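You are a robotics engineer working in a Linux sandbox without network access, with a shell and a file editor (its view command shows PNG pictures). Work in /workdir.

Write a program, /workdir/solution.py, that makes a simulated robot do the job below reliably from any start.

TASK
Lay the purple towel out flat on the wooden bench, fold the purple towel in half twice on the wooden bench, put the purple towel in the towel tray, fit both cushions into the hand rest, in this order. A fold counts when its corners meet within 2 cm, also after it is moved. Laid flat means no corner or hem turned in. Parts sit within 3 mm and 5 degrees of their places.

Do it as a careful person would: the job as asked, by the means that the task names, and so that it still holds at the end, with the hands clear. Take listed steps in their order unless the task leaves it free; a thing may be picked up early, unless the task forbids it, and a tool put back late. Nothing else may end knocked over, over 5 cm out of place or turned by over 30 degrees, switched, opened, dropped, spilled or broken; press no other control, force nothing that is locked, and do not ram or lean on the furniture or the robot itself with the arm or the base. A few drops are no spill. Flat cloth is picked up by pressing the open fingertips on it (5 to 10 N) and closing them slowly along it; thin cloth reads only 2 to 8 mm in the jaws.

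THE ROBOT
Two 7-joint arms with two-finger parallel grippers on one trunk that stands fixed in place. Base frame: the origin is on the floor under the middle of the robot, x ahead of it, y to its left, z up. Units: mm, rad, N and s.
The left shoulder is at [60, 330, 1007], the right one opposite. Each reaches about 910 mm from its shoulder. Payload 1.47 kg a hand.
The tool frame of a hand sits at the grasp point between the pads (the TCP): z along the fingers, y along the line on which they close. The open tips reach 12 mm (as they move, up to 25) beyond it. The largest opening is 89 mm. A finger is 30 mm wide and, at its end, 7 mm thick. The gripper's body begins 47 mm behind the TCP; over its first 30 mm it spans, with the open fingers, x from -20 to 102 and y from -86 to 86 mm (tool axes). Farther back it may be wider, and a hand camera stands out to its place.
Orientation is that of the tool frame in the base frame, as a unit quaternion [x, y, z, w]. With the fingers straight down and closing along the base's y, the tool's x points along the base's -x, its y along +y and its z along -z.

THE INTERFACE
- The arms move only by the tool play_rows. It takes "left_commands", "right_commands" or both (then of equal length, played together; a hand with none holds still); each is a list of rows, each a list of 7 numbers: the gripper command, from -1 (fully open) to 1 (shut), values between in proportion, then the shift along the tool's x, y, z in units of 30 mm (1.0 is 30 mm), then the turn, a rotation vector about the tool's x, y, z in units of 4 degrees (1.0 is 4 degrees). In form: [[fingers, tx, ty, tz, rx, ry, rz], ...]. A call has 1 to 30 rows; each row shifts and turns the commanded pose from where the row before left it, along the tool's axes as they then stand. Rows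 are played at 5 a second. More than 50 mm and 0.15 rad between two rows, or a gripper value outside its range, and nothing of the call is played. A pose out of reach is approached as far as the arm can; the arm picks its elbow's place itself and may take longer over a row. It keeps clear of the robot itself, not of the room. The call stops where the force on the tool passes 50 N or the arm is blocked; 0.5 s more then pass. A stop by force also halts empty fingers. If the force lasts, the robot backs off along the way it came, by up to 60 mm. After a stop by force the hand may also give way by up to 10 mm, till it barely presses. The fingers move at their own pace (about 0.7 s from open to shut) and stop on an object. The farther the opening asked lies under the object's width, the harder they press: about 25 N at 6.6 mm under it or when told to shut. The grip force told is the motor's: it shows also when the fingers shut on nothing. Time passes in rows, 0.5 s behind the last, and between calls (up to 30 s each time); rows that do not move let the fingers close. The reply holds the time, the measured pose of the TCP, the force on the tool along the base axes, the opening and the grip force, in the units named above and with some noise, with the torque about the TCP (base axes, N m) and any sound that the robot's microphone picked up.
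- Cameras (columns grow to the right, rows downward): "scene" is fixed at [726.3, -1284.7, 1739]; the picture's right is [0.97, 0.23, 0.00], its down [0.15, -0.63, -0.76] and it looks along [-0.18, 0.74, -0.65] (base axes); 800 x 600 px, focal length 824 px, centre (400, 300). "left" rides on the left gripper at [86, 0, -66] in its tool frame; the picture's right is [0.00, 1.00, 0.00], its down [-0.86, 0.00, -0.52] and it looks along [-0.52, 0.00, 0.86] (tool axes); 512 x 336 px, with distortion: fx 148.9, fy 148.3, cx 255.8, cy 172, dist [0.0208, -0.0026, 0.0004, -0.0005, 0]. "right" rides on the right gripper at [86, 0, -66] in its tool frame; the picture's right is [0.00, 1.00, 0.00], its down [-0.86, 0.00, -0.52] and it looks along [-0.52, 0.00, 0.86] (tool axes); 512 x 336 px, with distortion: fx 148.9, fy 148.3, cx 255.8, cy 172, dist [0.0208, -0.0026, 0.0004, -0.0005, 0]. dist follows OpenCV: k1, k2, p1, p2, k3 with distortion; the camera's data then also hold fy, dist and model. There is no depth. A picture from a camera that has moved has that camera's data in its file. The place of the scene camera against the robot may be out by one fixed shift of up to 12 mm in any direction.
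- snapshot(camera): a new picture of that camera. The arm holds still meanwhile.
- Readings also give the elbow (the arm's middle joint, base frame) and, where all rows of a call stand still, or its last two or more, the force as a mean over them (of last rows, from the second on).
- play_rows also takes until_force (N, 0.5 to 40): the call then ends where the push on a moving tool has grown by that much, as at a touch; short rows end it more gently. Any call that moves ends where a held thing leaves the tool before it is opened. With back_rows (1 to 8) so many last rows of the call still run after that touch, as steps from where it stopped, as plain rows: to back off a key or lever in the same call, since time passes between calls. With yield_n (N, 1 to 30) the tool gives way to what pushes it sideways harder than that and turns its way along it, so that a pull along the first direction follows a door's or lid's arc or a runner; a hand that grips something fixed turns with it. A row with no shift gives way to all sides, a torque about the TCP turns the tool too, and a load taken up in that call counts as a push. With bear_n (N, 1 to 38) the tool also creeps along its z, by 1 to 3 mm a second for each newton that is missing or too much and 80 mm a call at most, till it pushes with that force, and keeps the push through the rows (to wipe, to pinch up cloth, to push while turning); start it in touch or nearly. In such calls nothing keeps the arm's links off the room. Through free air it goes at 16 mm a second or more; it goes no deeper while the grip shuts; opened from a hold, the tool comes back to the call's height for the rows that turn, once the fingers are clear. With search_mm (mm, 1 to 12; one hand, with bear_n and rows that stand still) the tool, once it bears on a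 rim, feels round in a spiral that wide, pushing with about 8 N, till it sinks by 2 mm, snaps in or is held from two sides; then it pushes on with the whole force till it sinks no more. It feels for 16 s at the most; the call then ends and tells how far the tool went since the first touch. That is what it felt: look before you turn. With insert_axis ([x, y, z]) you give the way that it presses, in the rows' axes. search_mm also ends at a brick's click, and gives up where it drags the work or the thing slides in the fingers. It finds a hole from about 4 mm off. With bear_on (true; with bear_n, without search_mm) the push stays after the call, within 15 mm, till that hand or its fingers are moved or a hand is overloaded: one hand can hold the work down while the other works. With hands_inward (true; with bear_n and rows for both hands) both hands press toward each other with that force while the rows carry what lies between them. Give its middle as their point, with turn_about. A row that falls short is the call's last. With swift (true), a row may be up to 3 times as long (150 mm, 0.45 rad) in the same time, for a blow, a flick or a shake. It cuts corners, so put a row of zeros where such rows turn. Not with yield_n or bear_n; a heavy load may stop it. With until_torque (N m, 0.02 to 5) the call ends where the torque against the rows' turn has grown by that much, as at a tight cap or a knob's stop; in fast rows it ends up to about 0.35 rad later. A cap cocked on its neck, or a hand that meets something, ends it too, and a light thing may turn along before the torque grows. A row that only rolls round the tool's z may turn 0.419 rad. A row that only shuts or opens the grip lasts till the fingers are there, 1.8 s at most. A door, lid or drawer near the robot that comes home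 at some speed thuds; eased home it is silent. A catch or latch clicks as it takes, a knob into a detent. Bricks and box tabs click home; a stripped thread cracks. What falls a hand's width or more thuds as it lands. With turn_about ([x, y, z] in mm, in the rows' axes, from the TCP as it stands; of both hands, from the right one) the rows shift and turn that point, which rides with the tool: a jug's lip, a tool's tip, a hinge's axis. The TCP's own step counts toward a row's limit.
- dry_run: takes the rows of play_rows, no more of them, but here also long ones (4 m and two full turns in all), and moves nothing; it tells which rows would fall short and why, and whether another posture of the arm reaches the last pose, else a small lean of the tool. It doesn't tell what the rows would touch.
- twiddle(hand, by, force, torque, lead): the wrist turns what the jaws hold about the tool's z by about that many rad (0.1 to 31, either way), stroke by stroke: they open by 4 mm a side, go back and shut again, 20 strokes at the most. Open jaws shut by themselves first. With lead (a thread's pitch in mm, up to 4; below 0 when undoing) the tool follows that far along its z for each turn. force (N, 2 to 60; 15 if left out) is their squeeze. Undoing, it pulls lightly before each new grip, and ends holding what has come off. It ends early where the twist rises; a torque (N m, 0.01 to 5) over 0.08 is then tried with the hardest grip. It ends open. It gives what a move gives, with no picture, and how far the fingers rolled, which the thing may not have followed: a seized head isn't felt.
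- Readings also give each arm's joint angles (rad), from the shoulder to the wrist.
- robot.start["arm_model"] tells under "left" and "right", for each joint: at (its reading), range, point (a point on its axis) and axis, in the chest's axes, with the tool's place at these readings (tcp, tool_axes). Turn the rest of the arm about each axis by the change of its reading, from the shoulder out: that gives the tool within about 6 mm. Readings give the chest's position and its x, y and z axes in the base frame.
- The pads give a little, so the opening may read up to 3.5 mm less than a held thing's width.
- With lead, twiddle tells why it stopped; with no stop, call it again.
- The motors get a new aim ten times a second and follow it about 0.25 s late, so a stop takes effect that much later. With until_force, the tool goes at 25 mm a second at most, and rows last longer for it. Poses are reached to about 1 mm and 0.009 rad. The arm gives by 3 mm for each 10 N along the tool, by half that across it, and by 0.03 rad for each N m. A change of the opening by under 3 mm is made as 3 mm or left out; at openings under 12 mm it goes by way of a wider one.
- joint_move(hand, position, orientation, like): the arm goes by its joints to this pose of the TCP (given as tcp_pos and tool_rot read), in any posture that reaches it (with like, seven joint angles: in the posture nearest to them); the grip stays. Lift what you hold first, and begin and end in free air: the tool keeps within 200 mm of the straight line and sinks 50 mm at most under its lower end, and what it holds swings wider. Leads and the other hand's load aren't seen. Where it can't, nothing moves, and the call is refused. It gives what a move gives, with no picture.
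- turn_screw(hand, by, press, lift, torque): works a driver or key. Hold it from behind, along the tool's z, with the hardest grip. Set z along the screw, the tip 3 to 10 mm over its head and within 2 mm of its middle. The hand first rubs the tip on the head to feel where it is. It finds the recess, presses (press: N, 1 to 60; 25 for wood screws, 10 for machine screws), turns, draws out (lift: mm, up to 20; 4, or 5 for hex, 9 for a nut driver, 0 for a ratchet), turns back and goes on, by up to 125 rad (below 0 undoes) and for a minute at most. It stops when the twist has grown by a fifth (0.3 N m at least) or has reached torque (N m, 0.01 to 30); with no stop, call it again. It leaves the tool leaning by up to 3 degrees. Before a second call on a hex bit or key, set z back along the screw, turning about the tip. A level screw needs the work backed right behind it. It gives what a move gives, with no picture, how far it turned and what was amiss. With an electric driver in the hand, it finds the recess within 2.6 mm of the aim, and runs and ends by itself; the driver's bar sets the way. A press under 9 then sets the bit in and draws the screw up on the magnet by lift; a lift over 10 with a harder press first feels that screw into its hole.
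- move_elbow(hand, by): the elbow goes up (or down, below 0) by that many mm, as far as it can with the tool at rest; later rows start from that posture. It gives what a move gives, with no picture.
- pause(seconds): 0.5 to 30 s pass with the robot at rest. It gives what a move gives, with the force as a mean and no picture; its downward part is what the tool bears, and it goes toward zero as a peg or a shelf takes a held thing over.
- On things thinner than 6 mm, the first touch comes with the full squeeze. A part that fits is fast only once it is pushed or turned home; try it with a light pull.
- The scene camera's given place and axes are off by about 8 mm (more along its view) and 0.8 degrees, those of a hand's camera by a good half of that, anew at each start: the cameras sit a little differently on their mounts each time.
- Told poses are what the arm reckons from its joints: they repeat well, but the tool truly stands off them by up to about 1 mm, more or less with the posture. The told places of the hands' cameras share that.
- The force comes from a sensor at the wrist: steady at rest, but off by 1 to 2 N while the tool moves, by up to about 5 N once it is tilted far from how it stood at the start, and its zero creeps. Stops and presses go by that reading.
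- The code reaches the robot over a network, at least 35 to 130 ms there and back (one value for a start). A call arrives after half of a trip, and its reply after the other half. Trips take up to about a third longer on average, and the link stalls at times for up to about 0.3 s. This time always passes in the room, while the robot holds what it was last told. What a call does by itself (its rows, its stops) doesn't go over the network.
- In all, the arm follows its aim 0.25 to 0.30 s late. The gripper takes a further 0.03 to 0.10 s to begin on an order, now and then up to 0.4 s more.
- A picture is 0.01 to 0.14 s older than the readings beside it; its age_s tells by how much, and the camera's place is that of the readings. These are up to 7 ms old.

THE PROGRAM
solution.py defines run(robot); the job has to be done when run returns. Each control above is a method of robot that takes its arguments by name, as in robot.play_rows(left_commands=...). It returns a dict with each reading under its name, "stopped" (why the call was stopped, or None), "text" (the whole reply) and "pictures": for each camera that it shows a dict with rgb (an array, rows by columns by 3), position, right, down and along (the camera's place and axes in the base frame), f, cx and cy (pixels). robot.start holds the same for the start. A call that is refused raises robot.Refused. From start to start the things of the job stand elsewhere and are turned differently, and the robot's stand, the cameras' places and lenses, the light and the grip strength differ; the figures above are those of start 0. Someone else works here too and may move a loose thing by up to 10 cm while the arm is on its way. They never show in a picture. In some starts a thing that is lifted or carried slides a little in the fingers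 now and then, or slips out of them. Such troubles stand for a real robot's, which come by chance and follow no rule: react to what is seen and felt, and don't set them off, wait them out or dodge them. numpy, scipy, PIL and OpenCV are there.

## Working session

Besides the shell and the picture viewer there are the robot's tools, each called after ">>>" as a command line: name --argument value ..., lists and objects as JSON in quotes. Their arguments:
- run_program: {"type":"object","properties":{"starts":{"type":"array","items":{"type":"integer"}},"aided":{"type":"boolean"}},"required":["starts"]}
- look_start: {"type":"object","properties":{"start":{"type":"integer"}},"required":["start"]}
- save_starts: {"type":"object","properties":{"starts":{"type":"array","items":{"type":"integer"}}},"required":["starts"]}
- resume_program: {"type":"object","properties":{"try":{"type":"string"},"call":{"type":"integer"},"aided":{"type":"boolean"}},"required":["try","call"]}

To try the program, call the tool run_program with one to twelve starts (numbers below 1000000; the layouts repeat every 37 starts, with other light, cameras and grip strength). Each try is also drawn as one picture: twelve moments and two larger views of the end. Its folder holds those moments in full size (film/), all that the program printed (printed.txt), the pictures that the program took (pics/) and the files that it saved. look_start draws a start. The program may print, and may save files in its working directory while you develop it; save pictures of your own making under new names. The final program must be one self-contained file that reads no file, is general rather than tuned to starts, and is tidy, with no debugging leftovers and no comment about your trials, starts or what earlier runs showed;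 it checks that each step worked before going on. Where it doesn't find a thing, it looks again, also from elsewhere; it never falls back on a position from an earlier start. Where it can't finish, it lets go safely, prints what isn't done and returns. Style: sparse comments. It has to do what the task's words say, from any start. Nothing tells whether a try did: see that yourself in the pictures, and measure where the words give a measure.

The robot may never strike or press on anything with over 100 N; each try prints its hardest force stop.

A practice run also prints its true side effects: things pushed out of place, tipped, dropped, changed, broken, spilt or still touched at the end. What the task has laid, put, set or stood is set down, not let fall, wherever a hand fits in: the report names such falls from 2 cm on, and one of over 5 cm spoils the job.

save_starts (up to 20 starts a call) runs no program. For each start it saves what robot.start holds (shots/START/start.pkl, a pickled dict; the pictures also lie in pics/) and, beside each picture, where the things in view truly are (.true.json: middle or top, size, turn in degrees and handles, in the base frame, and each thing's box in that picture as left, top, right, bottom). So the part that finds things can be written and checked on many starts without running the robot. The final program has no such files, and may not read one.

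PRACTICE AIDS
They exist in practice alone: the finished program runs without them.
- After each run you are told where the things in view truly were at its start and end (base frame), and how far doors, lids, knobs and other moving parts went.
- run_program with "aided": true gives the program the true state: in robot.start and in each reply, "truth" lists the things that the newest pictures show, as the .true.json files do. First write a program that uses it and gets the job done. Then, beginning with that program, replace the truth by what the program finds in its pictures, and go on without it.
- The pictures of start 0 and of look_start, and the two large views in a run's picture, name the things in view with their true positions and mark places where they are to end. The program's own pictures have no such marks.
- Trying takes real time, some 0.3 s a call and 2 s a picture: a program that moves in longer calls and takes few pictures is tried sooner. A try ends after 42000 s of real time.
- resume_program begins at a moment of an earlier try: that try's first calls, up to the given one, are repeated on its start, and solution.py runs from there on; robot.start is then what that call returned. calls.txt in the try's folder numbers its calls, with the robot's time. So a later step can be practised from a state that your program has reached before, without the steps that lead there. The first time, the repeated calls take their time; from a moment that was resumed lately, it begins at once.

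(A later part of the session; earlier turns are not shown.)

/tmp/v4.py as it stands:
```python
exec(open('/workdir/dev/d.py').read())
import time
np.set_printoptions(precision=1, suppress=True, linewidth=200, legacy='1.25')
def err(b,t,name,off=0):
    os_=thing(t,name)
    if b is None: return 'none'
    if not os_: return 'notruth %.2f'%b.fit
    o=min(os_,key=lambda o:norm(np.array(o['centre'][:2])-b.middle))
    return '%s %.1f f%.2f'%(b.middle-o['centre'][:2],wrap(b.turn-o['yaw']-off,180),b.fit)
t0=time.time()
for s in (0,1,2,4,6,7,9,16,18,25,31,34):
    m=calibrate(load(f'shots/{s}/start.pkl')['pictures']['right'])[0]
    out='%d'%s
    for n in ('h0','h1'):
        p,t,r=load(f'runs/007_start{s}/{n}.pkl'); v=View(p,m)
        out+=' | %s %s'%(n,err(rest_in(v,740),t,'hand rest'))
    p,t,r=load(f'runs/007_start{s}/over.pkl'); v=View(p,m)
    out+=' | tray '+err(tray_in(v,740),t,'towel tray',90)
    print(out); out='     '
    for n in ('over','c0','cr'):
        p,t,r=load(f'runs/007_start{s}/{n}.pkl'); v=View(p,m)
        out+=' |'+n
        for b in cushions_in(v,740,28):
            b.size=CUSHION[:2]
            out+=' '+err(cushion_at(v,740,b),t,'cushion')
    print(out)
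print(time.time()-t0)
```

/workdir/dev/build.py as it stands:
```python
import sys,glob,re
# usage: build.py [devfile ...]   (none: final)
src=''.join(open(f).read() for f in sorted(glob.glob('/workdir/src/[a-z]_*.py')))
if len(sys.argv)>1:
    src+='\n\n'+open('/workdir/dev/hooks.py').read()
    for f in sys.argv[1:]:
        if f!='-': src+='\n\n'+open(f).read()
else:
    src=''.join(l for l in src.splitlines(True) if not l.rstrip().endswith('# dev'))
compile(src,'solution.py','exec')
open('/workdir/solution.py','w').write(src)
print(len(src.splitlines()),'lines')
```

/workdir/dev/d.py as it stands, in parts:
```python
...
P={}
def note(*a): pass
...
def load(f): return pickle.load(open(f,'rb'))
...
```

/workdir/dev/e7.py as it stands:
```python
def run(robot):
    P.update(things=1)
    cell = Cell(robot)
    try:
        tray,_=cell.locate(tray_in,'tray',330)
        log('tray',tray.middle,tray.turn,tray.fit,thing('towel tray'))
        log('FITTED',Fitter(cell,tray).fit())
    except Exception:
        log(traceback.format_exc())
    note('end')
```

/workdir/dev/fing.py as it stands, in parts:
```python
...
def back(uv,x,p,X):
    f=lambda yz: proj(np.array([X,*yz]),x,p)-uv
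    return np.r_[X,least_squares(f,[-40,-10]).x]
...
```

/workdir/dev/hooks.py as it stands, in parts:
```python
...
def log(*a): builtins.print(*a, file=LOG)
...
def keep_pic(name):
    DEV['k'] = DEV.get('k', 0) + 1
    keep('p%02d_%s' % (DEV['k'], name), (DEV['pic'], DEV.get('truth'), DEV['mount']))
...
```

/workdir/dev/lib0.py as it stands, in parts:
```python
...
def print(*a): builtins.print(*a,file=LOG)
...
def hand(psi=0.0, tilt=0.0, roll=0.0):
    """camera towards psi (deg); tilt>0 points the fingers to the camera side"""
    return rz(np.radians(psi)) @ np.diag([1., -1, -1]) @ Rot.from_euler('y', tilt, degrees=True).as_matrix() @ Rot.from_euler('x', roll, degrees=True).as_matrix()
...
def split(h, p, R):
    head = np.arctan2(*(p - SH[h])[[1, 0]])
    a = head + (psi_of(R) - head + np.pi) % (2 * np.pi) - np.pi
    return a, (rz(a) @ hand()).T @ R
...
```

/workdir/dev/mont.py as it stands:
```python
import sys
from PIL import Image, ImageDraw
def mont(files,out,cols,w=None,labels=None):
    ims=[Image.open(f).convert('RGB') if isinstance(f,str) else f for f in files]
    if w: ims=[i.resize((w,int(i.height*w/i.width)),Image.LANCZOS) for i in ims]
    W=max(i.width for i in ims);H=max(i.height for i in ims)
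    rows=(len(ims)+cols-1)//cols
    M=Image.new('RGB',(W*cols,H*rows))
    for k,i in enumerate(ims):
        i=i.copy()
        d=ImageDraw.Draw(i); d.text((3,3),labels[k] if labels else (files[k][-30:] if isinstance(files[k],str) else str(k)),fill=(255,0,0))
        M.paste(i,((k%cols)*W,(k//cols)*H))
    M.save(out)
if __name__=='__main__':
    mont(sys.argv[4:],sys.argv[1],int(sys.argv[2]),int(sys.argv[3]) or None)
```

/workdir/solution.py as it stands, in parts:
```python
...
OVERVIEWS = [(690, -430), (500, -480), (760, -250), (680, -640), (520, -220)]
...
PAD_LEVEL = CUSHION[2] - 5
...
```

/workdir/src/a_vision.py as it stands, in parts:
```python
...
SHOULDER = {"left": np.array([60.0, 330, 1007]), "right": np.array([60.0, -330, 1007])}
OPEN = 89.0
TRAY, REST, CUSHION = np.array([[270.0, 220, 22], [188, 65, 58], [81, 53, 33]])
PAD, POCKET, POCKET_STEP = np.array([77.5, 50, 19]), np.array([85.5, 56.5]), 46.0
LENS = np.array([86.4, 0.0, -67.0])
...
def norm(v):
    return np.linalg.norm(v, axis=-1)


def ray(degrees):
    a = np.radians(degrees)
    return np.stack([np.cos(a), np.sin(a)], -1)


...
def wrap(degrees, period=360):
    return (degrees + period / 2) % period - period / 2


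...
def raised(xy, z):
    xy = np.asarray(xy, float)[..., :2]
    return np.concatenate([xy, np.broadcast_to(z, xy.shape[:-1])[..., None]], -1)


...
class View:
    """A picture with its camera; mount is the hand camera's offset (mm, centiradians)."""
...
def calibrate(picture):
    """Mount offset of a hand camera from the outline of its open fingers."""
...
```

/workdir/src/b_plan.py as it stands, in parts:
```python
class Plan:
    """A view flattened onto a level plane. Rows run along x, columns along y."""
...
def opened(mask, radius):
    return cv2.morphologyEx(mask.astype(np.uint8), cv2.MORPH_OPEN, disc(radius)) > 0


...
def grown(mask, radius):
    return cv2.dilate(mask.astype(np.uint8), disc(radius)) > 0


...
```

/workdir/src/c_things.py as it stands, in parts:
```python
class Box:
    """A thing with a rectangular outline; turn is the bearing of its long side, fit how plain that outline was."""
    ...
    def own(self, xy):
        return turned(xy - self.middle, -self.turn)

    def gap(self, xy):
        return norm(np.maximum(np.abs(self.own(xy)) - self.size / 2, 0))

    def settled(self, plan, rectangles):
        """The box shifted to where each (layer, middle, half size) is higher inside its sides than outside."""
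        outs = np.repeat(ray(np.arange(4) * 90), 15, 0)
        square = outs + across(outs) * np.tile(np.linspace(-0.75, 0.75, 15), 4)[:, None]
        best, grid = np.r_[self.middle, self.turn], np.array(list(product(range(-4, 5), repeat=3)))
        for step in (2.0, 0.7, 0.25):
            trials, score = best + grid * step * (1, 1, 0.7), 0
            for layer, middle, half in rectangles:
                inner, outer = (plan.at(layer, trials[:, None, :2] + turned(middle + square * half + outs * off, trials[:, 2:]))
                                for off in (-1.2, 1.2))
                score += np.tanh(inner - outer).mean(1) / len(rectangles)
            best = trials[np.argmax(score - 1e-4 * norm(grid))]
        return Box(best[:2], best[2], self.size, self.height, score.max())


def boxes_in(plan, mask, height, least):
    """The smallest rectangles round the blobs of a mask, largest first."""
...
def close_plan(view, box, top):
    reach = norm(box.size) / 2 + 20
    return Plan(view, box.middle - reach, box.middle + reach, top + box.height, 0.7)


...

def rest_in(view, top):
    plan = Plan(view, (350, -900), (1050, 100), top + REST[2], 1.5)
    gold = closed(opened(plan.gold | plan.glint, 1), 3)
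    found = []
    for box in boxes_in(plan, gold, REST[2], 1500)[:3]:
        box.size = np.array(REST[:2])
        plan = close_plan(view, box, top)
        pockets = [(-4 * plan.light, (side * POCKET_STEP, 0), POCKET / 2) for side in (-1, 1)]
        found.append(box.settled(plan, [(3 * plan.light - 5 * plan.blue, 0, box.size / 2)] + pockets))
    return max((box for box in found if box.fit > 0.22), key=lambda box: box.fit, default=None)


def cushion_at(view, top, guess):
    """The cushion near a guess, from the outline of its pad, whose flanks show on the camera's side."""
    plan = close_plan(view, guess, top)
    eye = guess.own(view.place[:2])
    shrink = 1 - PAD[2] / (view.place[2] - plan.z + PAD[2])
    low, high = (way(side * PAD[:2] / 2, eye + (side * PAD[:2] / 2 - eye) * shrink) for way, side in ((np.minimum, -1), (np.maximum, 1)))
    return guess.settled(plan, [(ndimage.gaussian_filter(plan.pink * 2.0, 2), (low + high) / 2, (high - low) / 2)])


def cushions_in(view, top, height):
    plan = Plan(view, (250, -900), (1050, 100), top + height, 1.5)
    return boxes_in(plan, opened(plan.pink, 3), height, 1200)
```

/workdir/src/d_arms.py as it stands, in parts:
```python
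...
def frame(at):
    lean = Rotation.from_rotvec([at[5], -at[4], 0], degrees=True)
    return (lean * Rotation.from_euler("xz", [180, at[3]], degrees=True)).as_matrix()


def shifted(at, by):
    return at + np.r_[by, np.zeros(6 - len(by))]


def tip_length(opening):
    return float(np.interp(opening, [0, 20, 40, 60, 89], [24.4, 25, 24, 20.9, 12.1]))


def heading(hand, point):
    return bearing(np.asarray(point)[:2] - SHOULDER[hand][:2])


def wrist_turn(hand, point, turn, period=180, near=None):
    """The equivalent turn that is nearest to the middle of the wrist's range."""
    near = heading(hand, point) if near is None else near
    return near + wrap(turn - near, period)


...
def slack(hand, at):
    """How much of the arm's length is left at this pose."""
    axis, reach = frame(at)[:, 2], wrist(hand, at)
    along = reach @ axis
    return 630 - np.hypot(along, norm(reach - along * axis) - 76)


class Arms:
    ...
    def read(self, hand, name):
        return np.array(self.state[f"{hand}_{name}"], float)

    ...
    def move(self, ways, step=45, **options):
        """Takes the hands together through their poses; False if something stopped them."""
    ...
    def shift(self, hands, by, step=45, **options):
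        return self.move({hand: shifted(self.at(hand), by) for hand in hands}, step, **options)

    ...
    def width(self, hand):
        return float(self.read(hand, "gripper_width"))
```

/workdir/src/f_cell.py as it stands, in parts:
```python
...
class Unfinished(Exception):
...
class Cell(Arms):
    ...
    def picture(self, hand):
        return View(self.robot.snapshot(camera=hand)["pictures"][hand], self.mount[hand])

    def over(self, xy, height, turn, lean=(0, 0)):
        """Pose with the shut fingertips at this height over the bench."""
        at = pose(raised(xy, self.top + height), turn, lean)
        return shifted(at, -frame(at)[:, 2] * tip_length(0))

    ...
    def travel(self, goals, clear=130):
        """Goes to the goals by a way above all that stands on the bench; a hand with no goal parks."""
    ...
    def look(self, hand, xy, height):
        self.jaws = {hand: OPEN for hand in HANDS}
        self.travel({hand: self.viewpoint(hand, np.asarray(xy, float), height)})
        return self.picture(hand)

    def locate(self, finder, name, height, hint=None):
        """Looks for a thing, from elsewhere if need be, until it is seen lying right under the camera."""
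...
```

View /workdir/view/a.png

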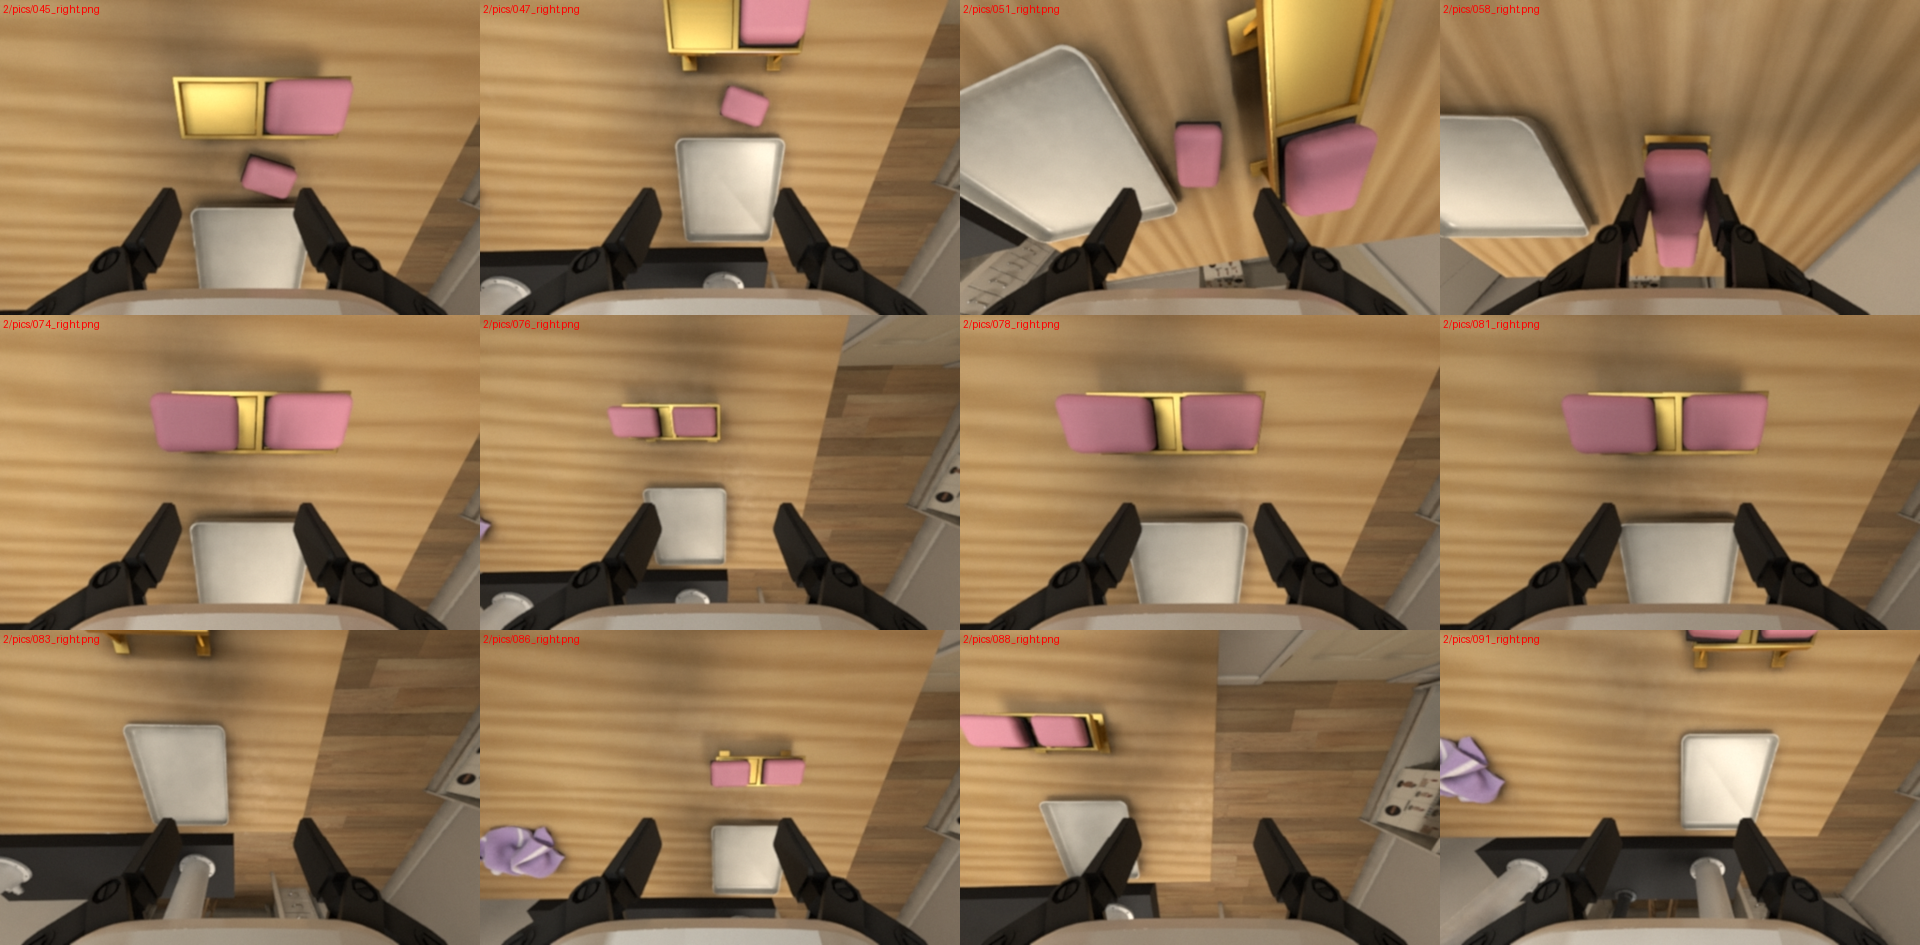

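```bash
cd /workdir && python3 - <<'EOF'
p='/workdir/src/a_vision.py'; s=open(p).read()
s=s.replace("PAD, POCKET, POCKET_STEP = np.array([77.5, 50, 19]), np.array([85.5, 56.5]), 46.0","POCKET, POCKET_STEP, PAD_LEVEL = np.array([85.5, 56.5]), 46.0, 25.0")
open(p,'w').write(s)
p='/workdir/src/c_things.py'; s=open(p).read()
s=s.replace("score += np.tanh(inner - outer).mean(1) / len(rectangles)","score += np.nan_to_num(np.tanh(inner - outer)).mean(1) / len(rectangles)")
a=s.index('def rest_in')
s=s[:a]+'''def rest_in(view, top):
    """The hand rest, from the edges of its frame and pockets that no cushion hides."""
    plan = Plan(view, (350, -900), (1050, 100), top + REST[2], 3.0)
    looks = ((plan.gold | plan.glint) + 0.6 * plan.pink - plan.wood).astype(np.float32)
    offsets = np.moveaxis(np.mgrid[-34:35, -34:35], 0, -1) * plan.cell
    shapes = [Box((0, 0), turn, REST[:2], REST[2]).gap(offsets) == 0 for turn in range(0, 180, 4)]
    match = np.array([cv2.filter2D(looks, -1, shape / shape.sum()) for shape in shapes])
    best = np.unravel_index(match.argmax(), match.shape)
    box = Box(plan.xy[best[1:]], 4.0 * best[0], REST[:2], REST[2])
    if match.max() < 0.45 or plan.gold[box.gap(plan.xy) < 5].sum() < 40:
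        return None
    plan = close_plan(view, box, top)
    light = np.where(grown(opened(plan.pink | (plan.rgb.max(2) < 60), 3), 3), np.nan, plan.light)
    pockets = [(-4 * light, (side * POCKET_STEP, 0), POCKET / 2) for side in (-1, 1)]
    return box.settled(plan, [(3 * light - 5 * plan.blue, 0, box.size / 2)] + pockets)


def cushion_at(view, top, guess):
    """The cushion near a guess, from the outline of its pad, which looks wider from aside."""
    box = Box(guess.middle, guess.turn, CUSHION[:2], guess.height)
    plan = close_plan(view, box, top)
    slants = (np.outer([1, -1], box.own(view.place[:2])) - box.size / 2) / (view.place[2] - plan.z)
    ahead, behind = box.size / 2 + np.interp(slants, [-1.1, -0.4, 0, 0.8], [3.4, 0.2, 0.6, 8.6])
    return box.settled(plan, [(ndimage.gaussian_filter(plan.pink * 2.0, 2), (ahead - behind) / 2, (ahead + behind) / 2)])


def cushions_in(view, top, base):
    plan = Plan(view, (250, -900), (1050, 100), top + base + PAD_LEVEL, 1.5)
    return boxes_in(plan, opened(plan.pink, 3), base + PAD_LEVEL, 1000)
'''
open(p,'w').write(s)
EOF
cat > src/i_cushions.py <<'EOF'


SEAT = REST[2] - 8.5
CARRY = SEAT + CUSHION[2] + 14


class Grip:
    """A way to move a level cushion between two places: held across or lengthwise, the fingers leaning along their pads."""

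    def __init__(self, top, places, lengthwise, lean, sides):
        self.top, self.places, self.lengthwise, self.lean, self.sides = top, list(places), lengthwise, lean, sides
        self.width = CUSHION[1 - lengthwise] - 4
        self.opening = min(self.width + 17, OPEN)

    def pose(self, end, base=None, above=0.0):
        """The hand's pose at the first or the second place, with the cushion's base this high over the bench."""
        box = self.places[end]
        base = box.height - PAD_LEVEL if base is None else base
        turn = wrist_turn("right", box.middle, box.turn + 90 * self.lengthwise + self.sides[end], 360)
        at = pose(raised(box.middle, self.top + base + above + 17 + 9 * np.sin(np.radians(self.lean))), turn, ray(turn) * self.lean)
        return shifted(at, -frame(at)[:, 2] * tip_length(self.width))

    def cost(self, others):
        half, tip = self.opening / 2, tip_length(self.opening)
        hull = [(x * wide, half + out, tip - back) for wide, out, back in ((15, 7, 0), (9, 14, 18), (9, 24, 48)) for x in (-1, 1)]
        hull = np.array(hull + [(-20, half + 42, -47), (20, half + 42, -47), (102, 25, -47), (-42, 40, -77)])
        hull = np.vstack([hull, hull * (1, -1, 1)])
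        cost = self.lean + 15 * self.lengthwise
        for end, place in enumerate(self.places):
            at, high = self.pose(end), self.pose(end, CARRY)
            points = at[:3] + hull @ frame(at).T
            for box in others:
                if box is not place and box.height > place.height - 10:
                    cost += 5 * np.maximum(5 - box.gap(points[:, :2]), 0) @ (points[:, 2] < self.top + box.height + 10)
            twist = abs(high[3] - heading("right", high))
            cost += 40 * max(3 - slack("right", high), 0) + 0.03 * twist + 3 * max(twist - 125, 0)
        return cost


class Fitter:
    """Seats the cushions in the hand rest."""

    def __init__(self, cell, tray):
        self.cell, self.tray = cell, tray
        self.rest = self.home = None
        self.seated = []

    def lying(self, view):
        """The cushions on top of the rest."""
        found = cushions_in(view, self.cell.top, SEAT)
        return [cushion_at(view, self.cell.top, box) for box in found if self.rest.gap(box.middle) < 5]

    def loose(self, view):
        """All that shows of cushions on the bench, and those of them that show whole."""
        cell, spots = self.cell, [self.rest.middle - (110, 0)] + OVERVIEWS
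        while True:
            eye, shrink = view.place[:2], 1 - SEAT / (view.place[2] - cell.top - PAD_LEVEL)
            found = [box for box in cushions_in(view, cell.top, 0) if self.rest.gap(eye + (box.middle - eye) * shrink) > 5]
            whole = [box for box in found if (np.abs(box.size - CUSHION[:2] - 3) < 11).all()]
            keep_pic("loose")  # dev
            if whole:
                return found, whole
            if not spots:
                raise Unfinished("no cushion is in sight that lies pad up")
            view = cell.look("right", spots.pop(0), 300)

    def take(self, cushions, goal, others):
        """Picks up the cushion that is easiest to bring to the goal; gives the grip, or None if it is not in the hand."""
        cell = self.cell
        ways = product(cushions, (0, 1), range(0, 46, 5), product((0, 180), repeat=2))
        grip = min((Grip(cell.top, (box, goal), *way) for box, *way in ways), key=lambda grip: grip.cost(others))
        note("grip", grip.lengthwise, grip.lean, grip.sides, round(grip.cost(others)))  # dev
        cell.jaws["right"] = OPEN
        cell.travel({"right": grip.pose(0, above=75)})
        seen = cushion_at(cell.picture("right"), cell.top, grip.places[0])
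        keep_pic("hover")  # dev
        note("seen", seen.middle, round(seen.turn, 1), round(seen.fit, 2), grip.places[0].own(seen.middle))  # dev
        if seen.fit < 0.5:
            return None
        grip.places[0], cell.jaws["right"] = seen, grip.opening
        if cell.move({"right": grip.pose(0, above=45)}, 8) and cell.move({"right": grip.pose(0)}, until_force=8):
            cell.grip(["right"], grip.width - 12)
        note("closed")  # dev
        if self.holds(grip):
            cell.move({"right": grip.pose(0, CARRY)}, 25)
            return grip
        self.release(grip)

    def holds(self, grip):
        return -9 < self.cell.width("right") - grip.width < 3

    def release(self, grip):
        self.cell.grip(["right"], grip.width + 7)
        self.cell.shift(["right"], [0, 0, 30], 10)
        note("released")  # dev

    def lower(self, grip, end):
        """Carries the cushion over one of its places and down till it touches; gives how high it then is over that place."""
        cell = self.cell
        cell.move({"right": [grip.pose(end, CARRY), grip.pose(end, above=24)]}, 25)
        note("above")  # dev
        if self.holds(grip):
            cell.move({"right": grip.pose(end, above=-9)}, 3, until_force=4)
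        note("touch", round(self.height(grip, end), 1))  # dev
        note("touch")  # dev
        return self.height(grip, end)

    def height(self, grip, end):
        return self.cell.at("right")[2] - grip.pose(end)[2]

    def insert(self, grip):
        """Lowers the cushion into its pocket, feeling for it if it meets the rim; if that fails, takes it back."""
        cell = self.cell
        if 2.5 < self.lower(grip, 1) < 20 and self.holds(grip):
            down = frame(cell.at("right")).T @ (0, 0, -1)
            cell.grip(["right"], *[cell.jaws["right"]] * 3, bear_n=9, search_mm=7, insert_axis=down.tolist())
            note("search", round(self.height(grip, 1), 1))  # dev
            note("search")  # dev
        if not -6 < self.height(grip, 1) < 5 and self.holds(grip):
            cell.move({"right": grip.pose(1, CARRY)}, 25)
            self.lower(grip, 0)
        self.release(grip)

    def sits(self, cushion, pockets):
        """Presses a cushion home with the shut fingers and feels from its height whether it is in."""
        if any(norm(cushion.middle - place) < 6 for place in self.seated):
            return True
        if all(norm(cushion.middle - pocket.middle) > 14 for pocket in pockets):
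            return False
        cell, way = self.cell, heading("right", cushion.middle)
        for lean in range(0, 46, 5):
            edge = 15 * ray(-lean) * (lean > 0)
            home = cell.over(cushion.middle + ray(way) * edge[0], SEAT + CUSHION[2] - edge[1], way, ray(way) * lean)
            if slack("right", shifted(home, [0, 0, 30])) > 3:
                break
        cell.jaws["right"] = 0
        cell.travel({"right": shifted(home, [0, 0, 25])})
        cell.move({"right": shifted(home, [0, 0, -12])}, 3, until_force=10)
        proud = cell.at("right")[2] - home[2] + 0.3 * cell.read("right", "contact_force")[2]
        note("proud", round(proud, 1), lean)  # dev
        note("pressed")  # dev
        cell.shift(["right"], [0, 0, 30], 15)
        if -8 < proud < 3:
            self.seated.append(cushion.middle)
        return -8 < proud < 3

    def fit(self):
        cell = self.cell
        for _ in range(P.get("rounds", 12)):
            rest, view = cell.locate(rest_in, "hand rest", REST[2] + 170, self.rest and self.rest.middle)
            self.rest, lying = rest, None
            pockets = [Box(rest.middle + side * POCKET_STEP * ray(rest.turn), rest.turn, POCKET, SEAT + PAD_LEVEL) for side in (-1, 1)]
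            lying = self.lying(view)
            note("pockets", rest.middle, round(rest.turn, 1), round(rest.fit, 2), [(rest.own(f.middle), round(wrap(f.turn - rest.turn, 180), 1), round(f.fit, 2)) for f in lying])  # dev
            keep_pic("rest")  # dev
            others = lying + [self.tray, Box(rest.middle, rest.turn, REST[:2] + (0, 8), REST[2])]
            astray = [cushion for cushion in lying if not self.sits(cushion, pockets)]
            if astray:
                grip = self.take(astray, self.home, others)
                if grip:
                    self.lower(grip, 1)
                    self.release(grip)
            elif len(lying) == 2:
                return True
            else:
                free = [pocket for pocket in pockets if all(pocket.gap(cushion.middle) > 0 for cushion in lying)]
                found, whole = self.loose(view)
                grip = self.take(whole, max(free, key=lambda pocket: norm(pocket.middle - SHOULDER["right"][:2])), others + found)
                if grip:
                    self.home = grip.places[0]
                    self.insert(grip)
        return False
EOF
sed -i 's/            self.rest, lying = rest, None/            self.rest = rest/' src/i_cushions.py
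sed -i 's/\[\(0\|1\)\]$//; s/\['"'"'right'"'"'\])\[0\]/['"'"'right'"'"'])/; s/cushions_in(v,740,28)/cushions_in(v,740,0)/' /tmp/v4.py
python3 /tmp/v4.py; cat > /tmp/v9.py <<'EOF'
exec(open('/workdir/dev/d.py').read())
np.set_printoptions(precision=1, suppress=True, linewidth=200, legacy='1.25')
m=calibrate(load('shots/22/start.pkl')['pictures']['right'])
for k in (45,74,76,78,86,88):
    f='runs/017_start22/pics/%03d_right'%k; p=json.load(open(f+'.json')); p['rgb']=np.array(Image.open(f+'.png').convert('RGB'))
    v=View(p,m); b=rest_in(v,740)
    print(k,b and (b.middle,b.turn,b.fit),[(c.middle,c.turn,c.fit) for c in [cushion_at(v,740,c) for c in cushions_in(v,740,SEAT)]])
EOF
python3 /tmp/v9.py
```

```text
0 | h0 [ 0.5 -0.1] 0.5 f0.42 | h1 [1.  0.6] 0.4 f0.61 | tray [ 1.  -0.2] 0.7 f0.73
      |over [-0.2  0.5] 1.0 f0.80 [0.7 1.1] -0.2 f0.62 |c0 [ 1.5 -0.4] 0.3 f0.76 [0.6 0.9] 0.1 f0.81 |cr [0.4 1.1] 0.8 f0.82
1 | h0 [-0.  -0.4] -0.1 f0.56 | h1 [ 0. 17.] 0.5 f0.72 | tray [-0.3 -1. ] 0.3 f0.70
      |over [-0.2 -0.3] 0.4 f0.80 [-1.2  0.2] 0.7 f0.80 |c0 [ 0.5 -1.3] 0.0 f0.81 [-0.6  0.1] 0.2 f0.81 |cr [-1.1 -0. ] 0.0 f0.80
2 | h0 [0.5 0.1] -0.2 f0.61 | h1 [0.8 0.1] -0.5 f0.69 | tray [ 0.9 -0.6] 0.0 f0.77
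      |over [-0.8 -0.5] -0.5 f0.70 [0.5 0. ] 0.5 f0.79 |c0 [ 1.  -0.9] 0.0 f0.80 [0.8 0. ] -0.5 f0.81 |cr [ 1.5 -0.8] 0.2 f0.80
4 | h0 [-0.8 -0.2] -0.4 f0.54 | h1 [-0.8  0.2] -0.1 f0.75 | tray [-1.   0.6] -0.2 f0.69
      |over [-2.   0.2] -0.6 f0.79 [-1.5 -0.2] 0.0 f0.80 |c0 [-1.8 -0.3] -0.5 f0.79 [-1.  -0.5] -0.3 f0.81 |cr [-1.8  0.2] -0.5 f0.81
6 | h0 [-1.2 -0.9] 0.2 f0.48 | h1 [-1.  -0.7] 0.4 f0.61 | tray [ 0.7 -0.8] 0.1 f0.75
      |over [-0.6 -0.7] 0.5 f0.79 [-1.2 -0.1] 0.6 f0.78 |c0 [ 0.1 -0.5] -0.2 f0.80 [0.2 0.1] 0.6 f0.80 |cr [-1.7  0.3] -0.1 f0.79
7 | h0 [-0.9  0. ] 0.2 f0.63 | h1 [-0.2 -0.7] 0.3 f0.75 | tray [-1.  -0.2] -0.2 f0.77
      |over [-2.2 -0.2] -0.5 f0.80 [-1.7 -0.9] 0.1 f0.76 |c0 [-0.3 -1.3] -0.3 f0.80 [ 0.  -1.1] -0.1 f0.81 |cr [ 0. -1.] -0.5 f0.78
9 | h0 [0.3 0.8] 0.6 f0.46 | h1 [0.  0.8] 0.6 f0.66 | tray [-0.4  0. ] 0.2 f0.72
      |over [-0.   1.2] -0.2 f0.79 [-0.7  1.4] 0.4 f0.80 |c0 [0.3 0.1] 0.1 f0.80 [-0.2  1.5] 0.2 f0.82 |cr [0.1 2. ] -0.2 f0.82
16 | h0 [-1.3  0.5] -0.2 f0.54 | h1 [-0.7 -0. ] -0.1 f0.56 | tray [-0.8 -0.1] 0.2 f0.63
      |over [-1.  1.] 0.7 f0.80 [-2.1 -0.1] 0.7 f0.81 |c0 [-0.4  0.7] 0.1 f0.79 [-1.  -0.4] 0.4 f0.79 |cr [-0.3  0. ] -0.0 f0.79
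18 | h0 [0.8 1.8] 0.7 f0.52 | h1 [0.8 1.1] 0.7 f0.70 | tray [1.4 1.1] 0.0 f0.71
      |over [1.8 2. ] 0.4 f0.80 [0.5 1. ] 0.5 f0.80 |c0 [1.5 1. ] 0.1 f0.81 [0.5 0.5] 0.5 f0.82 |cr [1.5 2. ] 0.2 f0.80
25 | h0 [0.  1.1] 0.5 f0.61 | h1 [1.  1.3] 0.7 f0.78 | tray [-0.6  1.3] 0.3 f0.73
      |over [-1.   2.3] 0.2 f0.81 [-2.   1.6] -0.7 f0.80 |c0 [0.8 0.3] -0.1 f0.74 [0.  1.2] -0.3 f0.79 |cr [0.  1.3] 0.1 f0.79
31 | h0 [0.  0.7] -0.1 f0.63 | h1 [0.  0.7] 0.1 f0.80 | tray [-0.2  0.4] 0.2 f0.64
      |over [-0.7  1.2] -0.4 f0.81 [-0.9  1.1] 0.3 f0.81 |c0 [ 0.1 -0.6] -1.3 f0.75 [-0.4  0.9] 0.4 f0.81 |cr [-0.5  1.1] -0.3 f0.80
34 | h0 [-0.2 -0.9] -0.4 f0.41 | h1 [-0.2 -0.7] -0.5 f0.64 | tray [-0.7 -1.8] -0.3 f0.76
      |over [-2.1 -0.9] 0.6 f0.78 [-2.  -2.5] -1.0 f0.77 |c0 [-0.3 -0.9] 0.3 f0.79 [-0.6  0. ] -0.5 f0.81 |cr [-0.3 -0.5] 0.3 f0.80
22.90156602859497
45 (array([ 695.7, -339. ]), 90.065, 0.41614044) [(array([ 697.5, -383.9]), 90.0, 0.7490562), (array([ 626.6, -343.4]), 70.27004821777344, 0.3002788)]
74 (array([ 695.7, -338.6]), 90.065, 0.1914027) [(array([ 695. , -271.8]), 90.0, 0.7811948), (array([ 697.5, -383.5]), 89.825, 0.7476561)]
76 (array([ 695.5, -338.1]), 89.715, 0.26257738) [(array([ 694.3, -270.9]), 89.825, 0.7187225), (array([ 696.8, -384.3]), 84.22500000000001, 0.43394578)]
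78 (array([ 697.1, -329.3]), 89.89, 0.17233163) [(array([ 694.8, -269.4]), 89.51, 0.62968045), (array([ 697.2, -384. ]), 90.73500000000001, 0.6444736)]
86 (array([ 697.3, -338.7]), 91.58, 0.21324512) [(array([ 697.5, -384.2]), 90.28, 0.648405), (array([ 694. , -273.2]), 91.575, 0.7110364)]
88 (array([ 696. , -363.8]), 90.18, 0.20820928) [(array([ 694.8, -275. ]), 88.6, 0.5707598), (array([ 696. , -382.3]), 90.0, 0.6018878)]
```

```bash
cd /workdir && python3 dev/build.py dev/e7.py && cat > dev/sc.py <<'EOF'
import sys,re,glob
for d in sorted(glob.glob('/workdir/runs/%s_start*'%sys.argv[1]),key=lambda s:int(re.findall(r'start(\d+)',s)[0])):
    if len(sys.argv)>2 and d.split('start')[1] not in sys.argv[2:]: continue
    print('==',d[14:]); out=''; L=open(d+'/log.txt').read().split('\n'); Q=''
    for l in L:
        if l.startswith('       Q'): Q=l
        if l.startswith('* pockets'): print(out) if out else 0; out=re.sub(r'array|np.float32|  +','',l[10:])
        elif l.startswith(('* grip','* touch','* search','* proud')): out+=' |'+l[1:]
        elif l.startswith('* seen'): out+=' | seen'+l[l.index(']')+1:]
        elif ' closed t=' in l: out+=' '+' '.join(l.split()[-2:])
        elif 'TXT' in l and "['touch']" not in l and out: out+=' !'+re.sub('the right tool went since the first touch|stopped in row|right hand|the commanded pose is now the measured one','',l.strip()[3:])[:90]
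        elif l.startswith(('FITTED','Traceback','  File','<run')) or 'Error' in l: out+='\n'+l[:200]
    print(out); print(Q[7:])
EOF
```

```text
1259 lines
```

>>> run_program --starts '[0,9,18,22,34,20,1,33]' --aided true

```text
start 0: the program ran to its end; ended at 113 s after 70 calls; force stops 0; side effects: none; picture: runs/018_start0/film.png
truly, at the start (base frame, mm): purple towel middle [491.0, 141.0, 762.0], its own corners [[407.0, 194.0, 743.0], [494.0, 86.0, 743.0], [607.0, 109.0, 743.0], [438.0, 219.0, 755.0]], 26% lying open; wooden bench top [730.0, -145.0, 740.0], turned 90.0 degrees; mani tray top [500.0, -501.0, 744.0], turned -94.0 degrees; hand rest middle [845.0, -401.0, 769.0], turned -79.0 degrees; cushion middle [708.0, -434.0, 756.0], turned -70.0 degrees; cushion middle [711.0, -568.0, 756.0], turned -34.0 degrees; towel tray middle [500.0, -501.0, 751.0], turned -94.0 degrees
truly, at the end (base frame, mm): purple towel middle [491.0, 141.0, 762.0], its own corners [[407.0, 194.0, 743.0], [494.0, 86.0, 743.0], [607.0, 109.0, 743.0], [438.0, 219.0, 755.0]], 26% lying open; wooden bench top [730.0, -145.0, 740.0], turned 90.0 degrees; mani tray top [500.0, -501.0, 744.0], turned -94.0 degrees; hand rest middle [846.0, -402.0, 769.0], turned -78.0 degrees; cushion middle [855.0, -448.0, 806.0], turned -78.0 degrees; cushion middle [837.0, -357.0, 806.0], turned -78.0 degrees; towel tray middle [500.0, -501.0, 751.0], turned -94.0 degrees

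start 9: the program ran to its end; ended at 107 s after 54 calls; force stops 0; side effects: none; picture: runs/018_start9/film.png
truly, at the start (base frame, mm): purple towel middle [481.0, 165.0, 761.0], its own corners [[418.0, 242.0, 743.0], [457.0, 109.0, 743.0], [576.0, 89.0, 743.0], [512.0, 314.0, 744.0]], 29% lying open; wooden bench top [730.0, -145.0, 740.0], turned 90.0 degrees; mani tray top [487.0, -515.0, 744.0], turned -93.0 degrees; hand rest middle [835.0, -424.0, 769.0], turned -178.0 degrees; cushion middle [689.0, -468.0, 756.0], turned -87.0 degrees; cushion middle [698.0, -580.0, 756.0], turned 22.0 degrees; towel tray middle [487.0, -515.0, 751.0], turned -93.0 degrees
truly, at the end (base frame, mm): purple towel middle [481.0, 165.0, 761.0], its own corners [[418.0, 242.0, 743.0], [457.0, 109.0, 743.0], [576.0, 89.0, 743.0], [512.0, 314.0, 744.0]], 29% lying open; wooden bench top [730.0, -145.0, 740.0], turned 90.0 degrees; mani tray top [487.0, -515.0, 744.0], turned -93.0 degrees; hand rest middle [823.0, -427.0, 769.0], turned -180.0 degrees; cushion middle [870.0, -426.0, 806.0], turned 0.0 degrees; cushion middle [776.0, -428.0, 806.0], turned 0.0 degrees; towel tray middle [487.0, -515.0, 751.0], turned -93.0 degrees

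start 18: the program ran to its end; ended at 162 s after 75 calls; force stops 0; side effects: none; picture: runs/018_start18/film.png
truly, at the start (base frame, mm): purple towel middle [543.0, 135.0, 762.0], its own corners [[498.0, 225.0, 743.0], [513.0, 85.0, 743.0], [622.0, 41.0, 743.0], [543.0, 226.0, 753.0]], 26% lying open; wooden bench top [730.0, -145.0, 740.0], turned 90.0 degrees; mani tray top [489.0, -534.0, 744.0], turned -94.0 degrees; hand rest middle [847.0, -435.0, 769.0], turned 49.0 degrees; cushion middle [678.0, -428.0, 756.0], turned -90.0 degrees; cushion middle [683.0, -534.0, 756.0], turned -89.0 degrees
truly, at the end (base frame, mm): purple towel middle [543.0, 135.0, 762.0], its own corners [[498.0, 225.0, 743.0], [513.0, 85.0, 743.0], [622.0, 41.0, 743.0], [543.0, 226.0, 753.0]], 26% lying open; wooden bench top [730.0, -145.0, 740.0], turned 90.0 degrees; mani tray top [489.0, -534.0, 744.0], turned -94.0 degrees; hand rest middle [843.0, -426.0, 769.0], turned 47.0 degrees; cushion middle [875.0, -392.0, 806.0], turned -133.0 degrees; cushion middle [813.0, -460.0, 806.0], turned 47.0 degrees; towel tray middle [489.0, -534.0, 751.0], turned -94.0 degrees

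start 22: the program ran to its end; ended at 74 s after 44 calls; force stops 0; side effects: none; picture: runs/018_start22/film.png
truly, at the start (base frame, mm): purple towel middle [434.0, 335.0, 762.0], its own corners [[378.0, 419.0, 743.0], [409.0, 282.0, 743.0], [523.0, 251.0, 743.0], [425.0, 423.0, 752.0]], 26% lying open; wooden bench top [630.0, 5.0, 740.0], turned 90.0 degrees; mani tray top [400.0, -340.0, 744.0], turned -90.0 degrees; hand rest middle [695.0, -340.0, 769.0], turned -90.0 degrees; cushion middle [586.0, -256.0, 756.0], turned 76.0 degrees; cushion middle [592.0, -364.0, 756.0], turned 72.0 degrees
truly, at the end (base frame, mm): purple towel middle [434.0, 335.0, 762.0], its own corners [[378.0, 419.0, 743.0], [409.0, 282.0, 743.0], [523.0, 251.0, 743.0], [425.0, 423.0, 752.0]], 26% lying open; wooden bench top [630.0, 5.0, 740.0], turned 90.0 degrees; mani tray top [400.0, -340.0, 744.0], turned -90.0 degrees; hand rest middle [695.0, -340.0, 769.0], turned -90.0 degrees; cushion middle [696.0, -385.0, 806.0], turned -90.0 degrees; cushion middle [695.0, -294.0, 806.0], turned 90.0 degrees; towel tray middle [400.0, -340.0, 751.0], turned -90.0 degrees

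start 34: the program ran to its end; ended at 93 s after 50 calls; force stops 0; side effects: none; picture: runs/018_start34/film.png
truly, at the start (base frame, mm): purple towel middle [449.0, 349.0, 762.0], its own corners [[384.0, 421.0, 743.0], [432.0, 295.0, 743.0], [554.0, 284.0, 746.0], [462.0, 498.0, 743.0]], 28% lying open; wooden bench top [730.0, 5.0, 740.0], turned 90.0 degrees; mani tray top [485.0, -363.0, 744.0], turned -87.0 degrees; hand rest middle [838.0, -241.0, 769.0], turned 43.0 degrees; cushion middle [681.0, -250.0, 756.0], turned -109.0 degrees; cushion middle [713.0, -420.0, 756.0], turned -83.0 degrees; towel tray middle [485.0, -363.0, 751.0], turned -87.0 degrees
truly, at the end (base frame, mm): purple towel middle [449.0, 349.0, 762.0], its own corners [[384.0, 421.0, 743.0], [432.0, 295.0, 743.0], [554.0, 284.0, 746.0], [462.0, 498.0, 743.0]], 28% lying open; wooden bench top [730.0, 5.0, 740.0], turned 90.0 degrees; mani tray top [485.0, -363.0, 744.0], turned -87.0 degrees; hand rest middle [838.0, -242.0, 769.0], turned 43.0 degrees; cushion middle [871.0, -211.0, 806.0], turned -137.0 degrees; cushion middle [803.0, -274.0, 806.0], turned 43.0 degrees; towel tray middle [485.0, -363.0, 751.0], turned -87.0 degrees

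start 20: the program ran to its end; ended at 223 s after 98 calls; force stops 0; side effects: none; picture: runs/018_start20/film.png
truly, at the start (base frame, mm): purple towel middle [448.0, 138.0, 762.0], its own corners [[400.0, 226.0, 743.0], [420.0, 87.0, 743.0], [536.0, 58.0, 748.0], [446.0, 228.0, 752.0]], 25% lying open; wooden bench top [680.0, -195.0, 740.0], turned 90.0 degrees; mani tray top [449.0, -532.0, 744.0], turned -94.0 degrees; hand rest middle [791.0, -572.0, 769.0], turned -56.0 degrees; cushion middle [638.0, -462.0, 756.0], turned -91.0 degrees; cushion middle [649.0, -565.0, 756.0], turned -100.0 degrees; towel tray middle [449.0, -532.0, 751.0], turned -94.0 degrees
truly, at the end (base frame, mm): purple towel middle [448.0, 138.0, 762.0], its own corners [[400.0, 226.0, 743.0], [420.0, 87.0, 743.0], [536.0, 58.0, 748.0], [446.0, 228.0, 752.0]], 25% lying open; wooden bench top [680.0, -195.0, 740.0], turned 90.0 degrees; mani tray top [449.0, -532.0, 744.0], turned -94.0 degrees; hand rest middle [791.0, -563.0, 769.0], turned -56.0 degrees; cushion middle [765.0, -524.0, 806.0], turned -56.0 degrees; cushion middle [817.0, -602.0, 806.0], turned 123.0 degrees; towel tray middle [449.0, -532.0, 751.0], turned -94.0 degrees

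start 1: the program ran to its end; ended at 132 s after 57 calls; force stops 0; side effects: none; picture: runs/018_start1/film.png
truly, at the start (base frame, mm): purple towel middle [413.0, 267.0, 762.0], its own corners [[329.0, 320.0, 743.0], [416.0, 212.0, 743.0], [530.0, 240.0, 745.0], [360.0, 344.0, 752.0]], 25% lying open; wooden bench top [680.0, -95.0, 740.0], turned 90.0 degrees; mani tray top [450.0, -440.0, 744.0], turned -90.0 degrees; hand rest middle [736.0, -410.0, 769.0], turned -88.0 degrees; cushion middle [633.0, -411.0, 756.0], turned -85.0 degrees; cushion middle [645.0, -542.0, 756.0], turned 93.0 degrees; towel tray middle [450.0, -440.0, 751.0], turned -90.0 degrees
truly, at the end (base frame, mm): purple towel middle [413.0, 267.0, 762.0], its own corners [[329.0, 320.0, 743.0], [416.0, 212.0, 743.0], [530.0, 240.0, 745.0], [360.0, 344.0, 752.0]], 25% lying open; wooden bench top [680.0, -95.0, 740.0], turned 90.0 degrees; mani tray top [450.0, -440.0, 744.0], turned -90.0 degrees; hand rest middle [739.0, -416.0, 769.0], turned -91.0 degrees; cushion middle [740.0, -371.0, 806.0], turned -91.0 degrees; cushion middle [737.0, -462.0, 806.0], turned 89.0 degrees; towel tray middle [450.0, -440.0, 751.0], turned -90.0 degrees

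start 33: the program ran to its end; ended at 82 s after 47 calls; force stops 0; side effects: none; picture: runs/018_start33/film.png
truly, at the start (base frame, mm): purple towel middle [500.0, 375.0, 762.0], its own corners [[429.0, 444.0, 743.0], [489.0, 320.0, 743.0], [604.0, 308.0, 743.0], [468.0, 460.0, 748.0]], 26% lying open; wooden bench top [730.0, 5.0, 740.0], turned 90.0 degrees; mani tray top [506.0, -354.0, 744.0], turned -92.0 degrees; hand rest middle [838.0, -376.0, 769.0], turned 74.0 degrees; cushion middle [725.0, -272.0, 756.0], turned -95.0 degrees; cushion middle [719.0, -387.0, 756.0], turned -82.0 degrees; towel tray middle [506.0, -354.0, 751.0], turned -92.0 degrees
truly, at the end (base frame, mm): purple towel middle [500.0, 375.0, 762.0], its own corners [[429.0, 444.0, 743.0], [489.0, 320.0, 743.0], [604.0, 308.0, 743.0], [468.0, 460.0, 748.0]], 26% lying open; wooden bench top [730.0, 5.0, 740.0], turned 90.0 degrees; mani tray top [506.0, -354.0, 744.0], turned -92.0 degrees; hand rest middle [837.0, -376.0, 769.0], turned 74.0 degrees; cushion middle [850.0, -331.0, 806.0], turned -106.0 degrees; cushion middle [825.0, -421.0, 806.0], turned -106.0 degrees; towel tray middle [506.0, -354.0, 751.0], turned -92.0 degrees
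```

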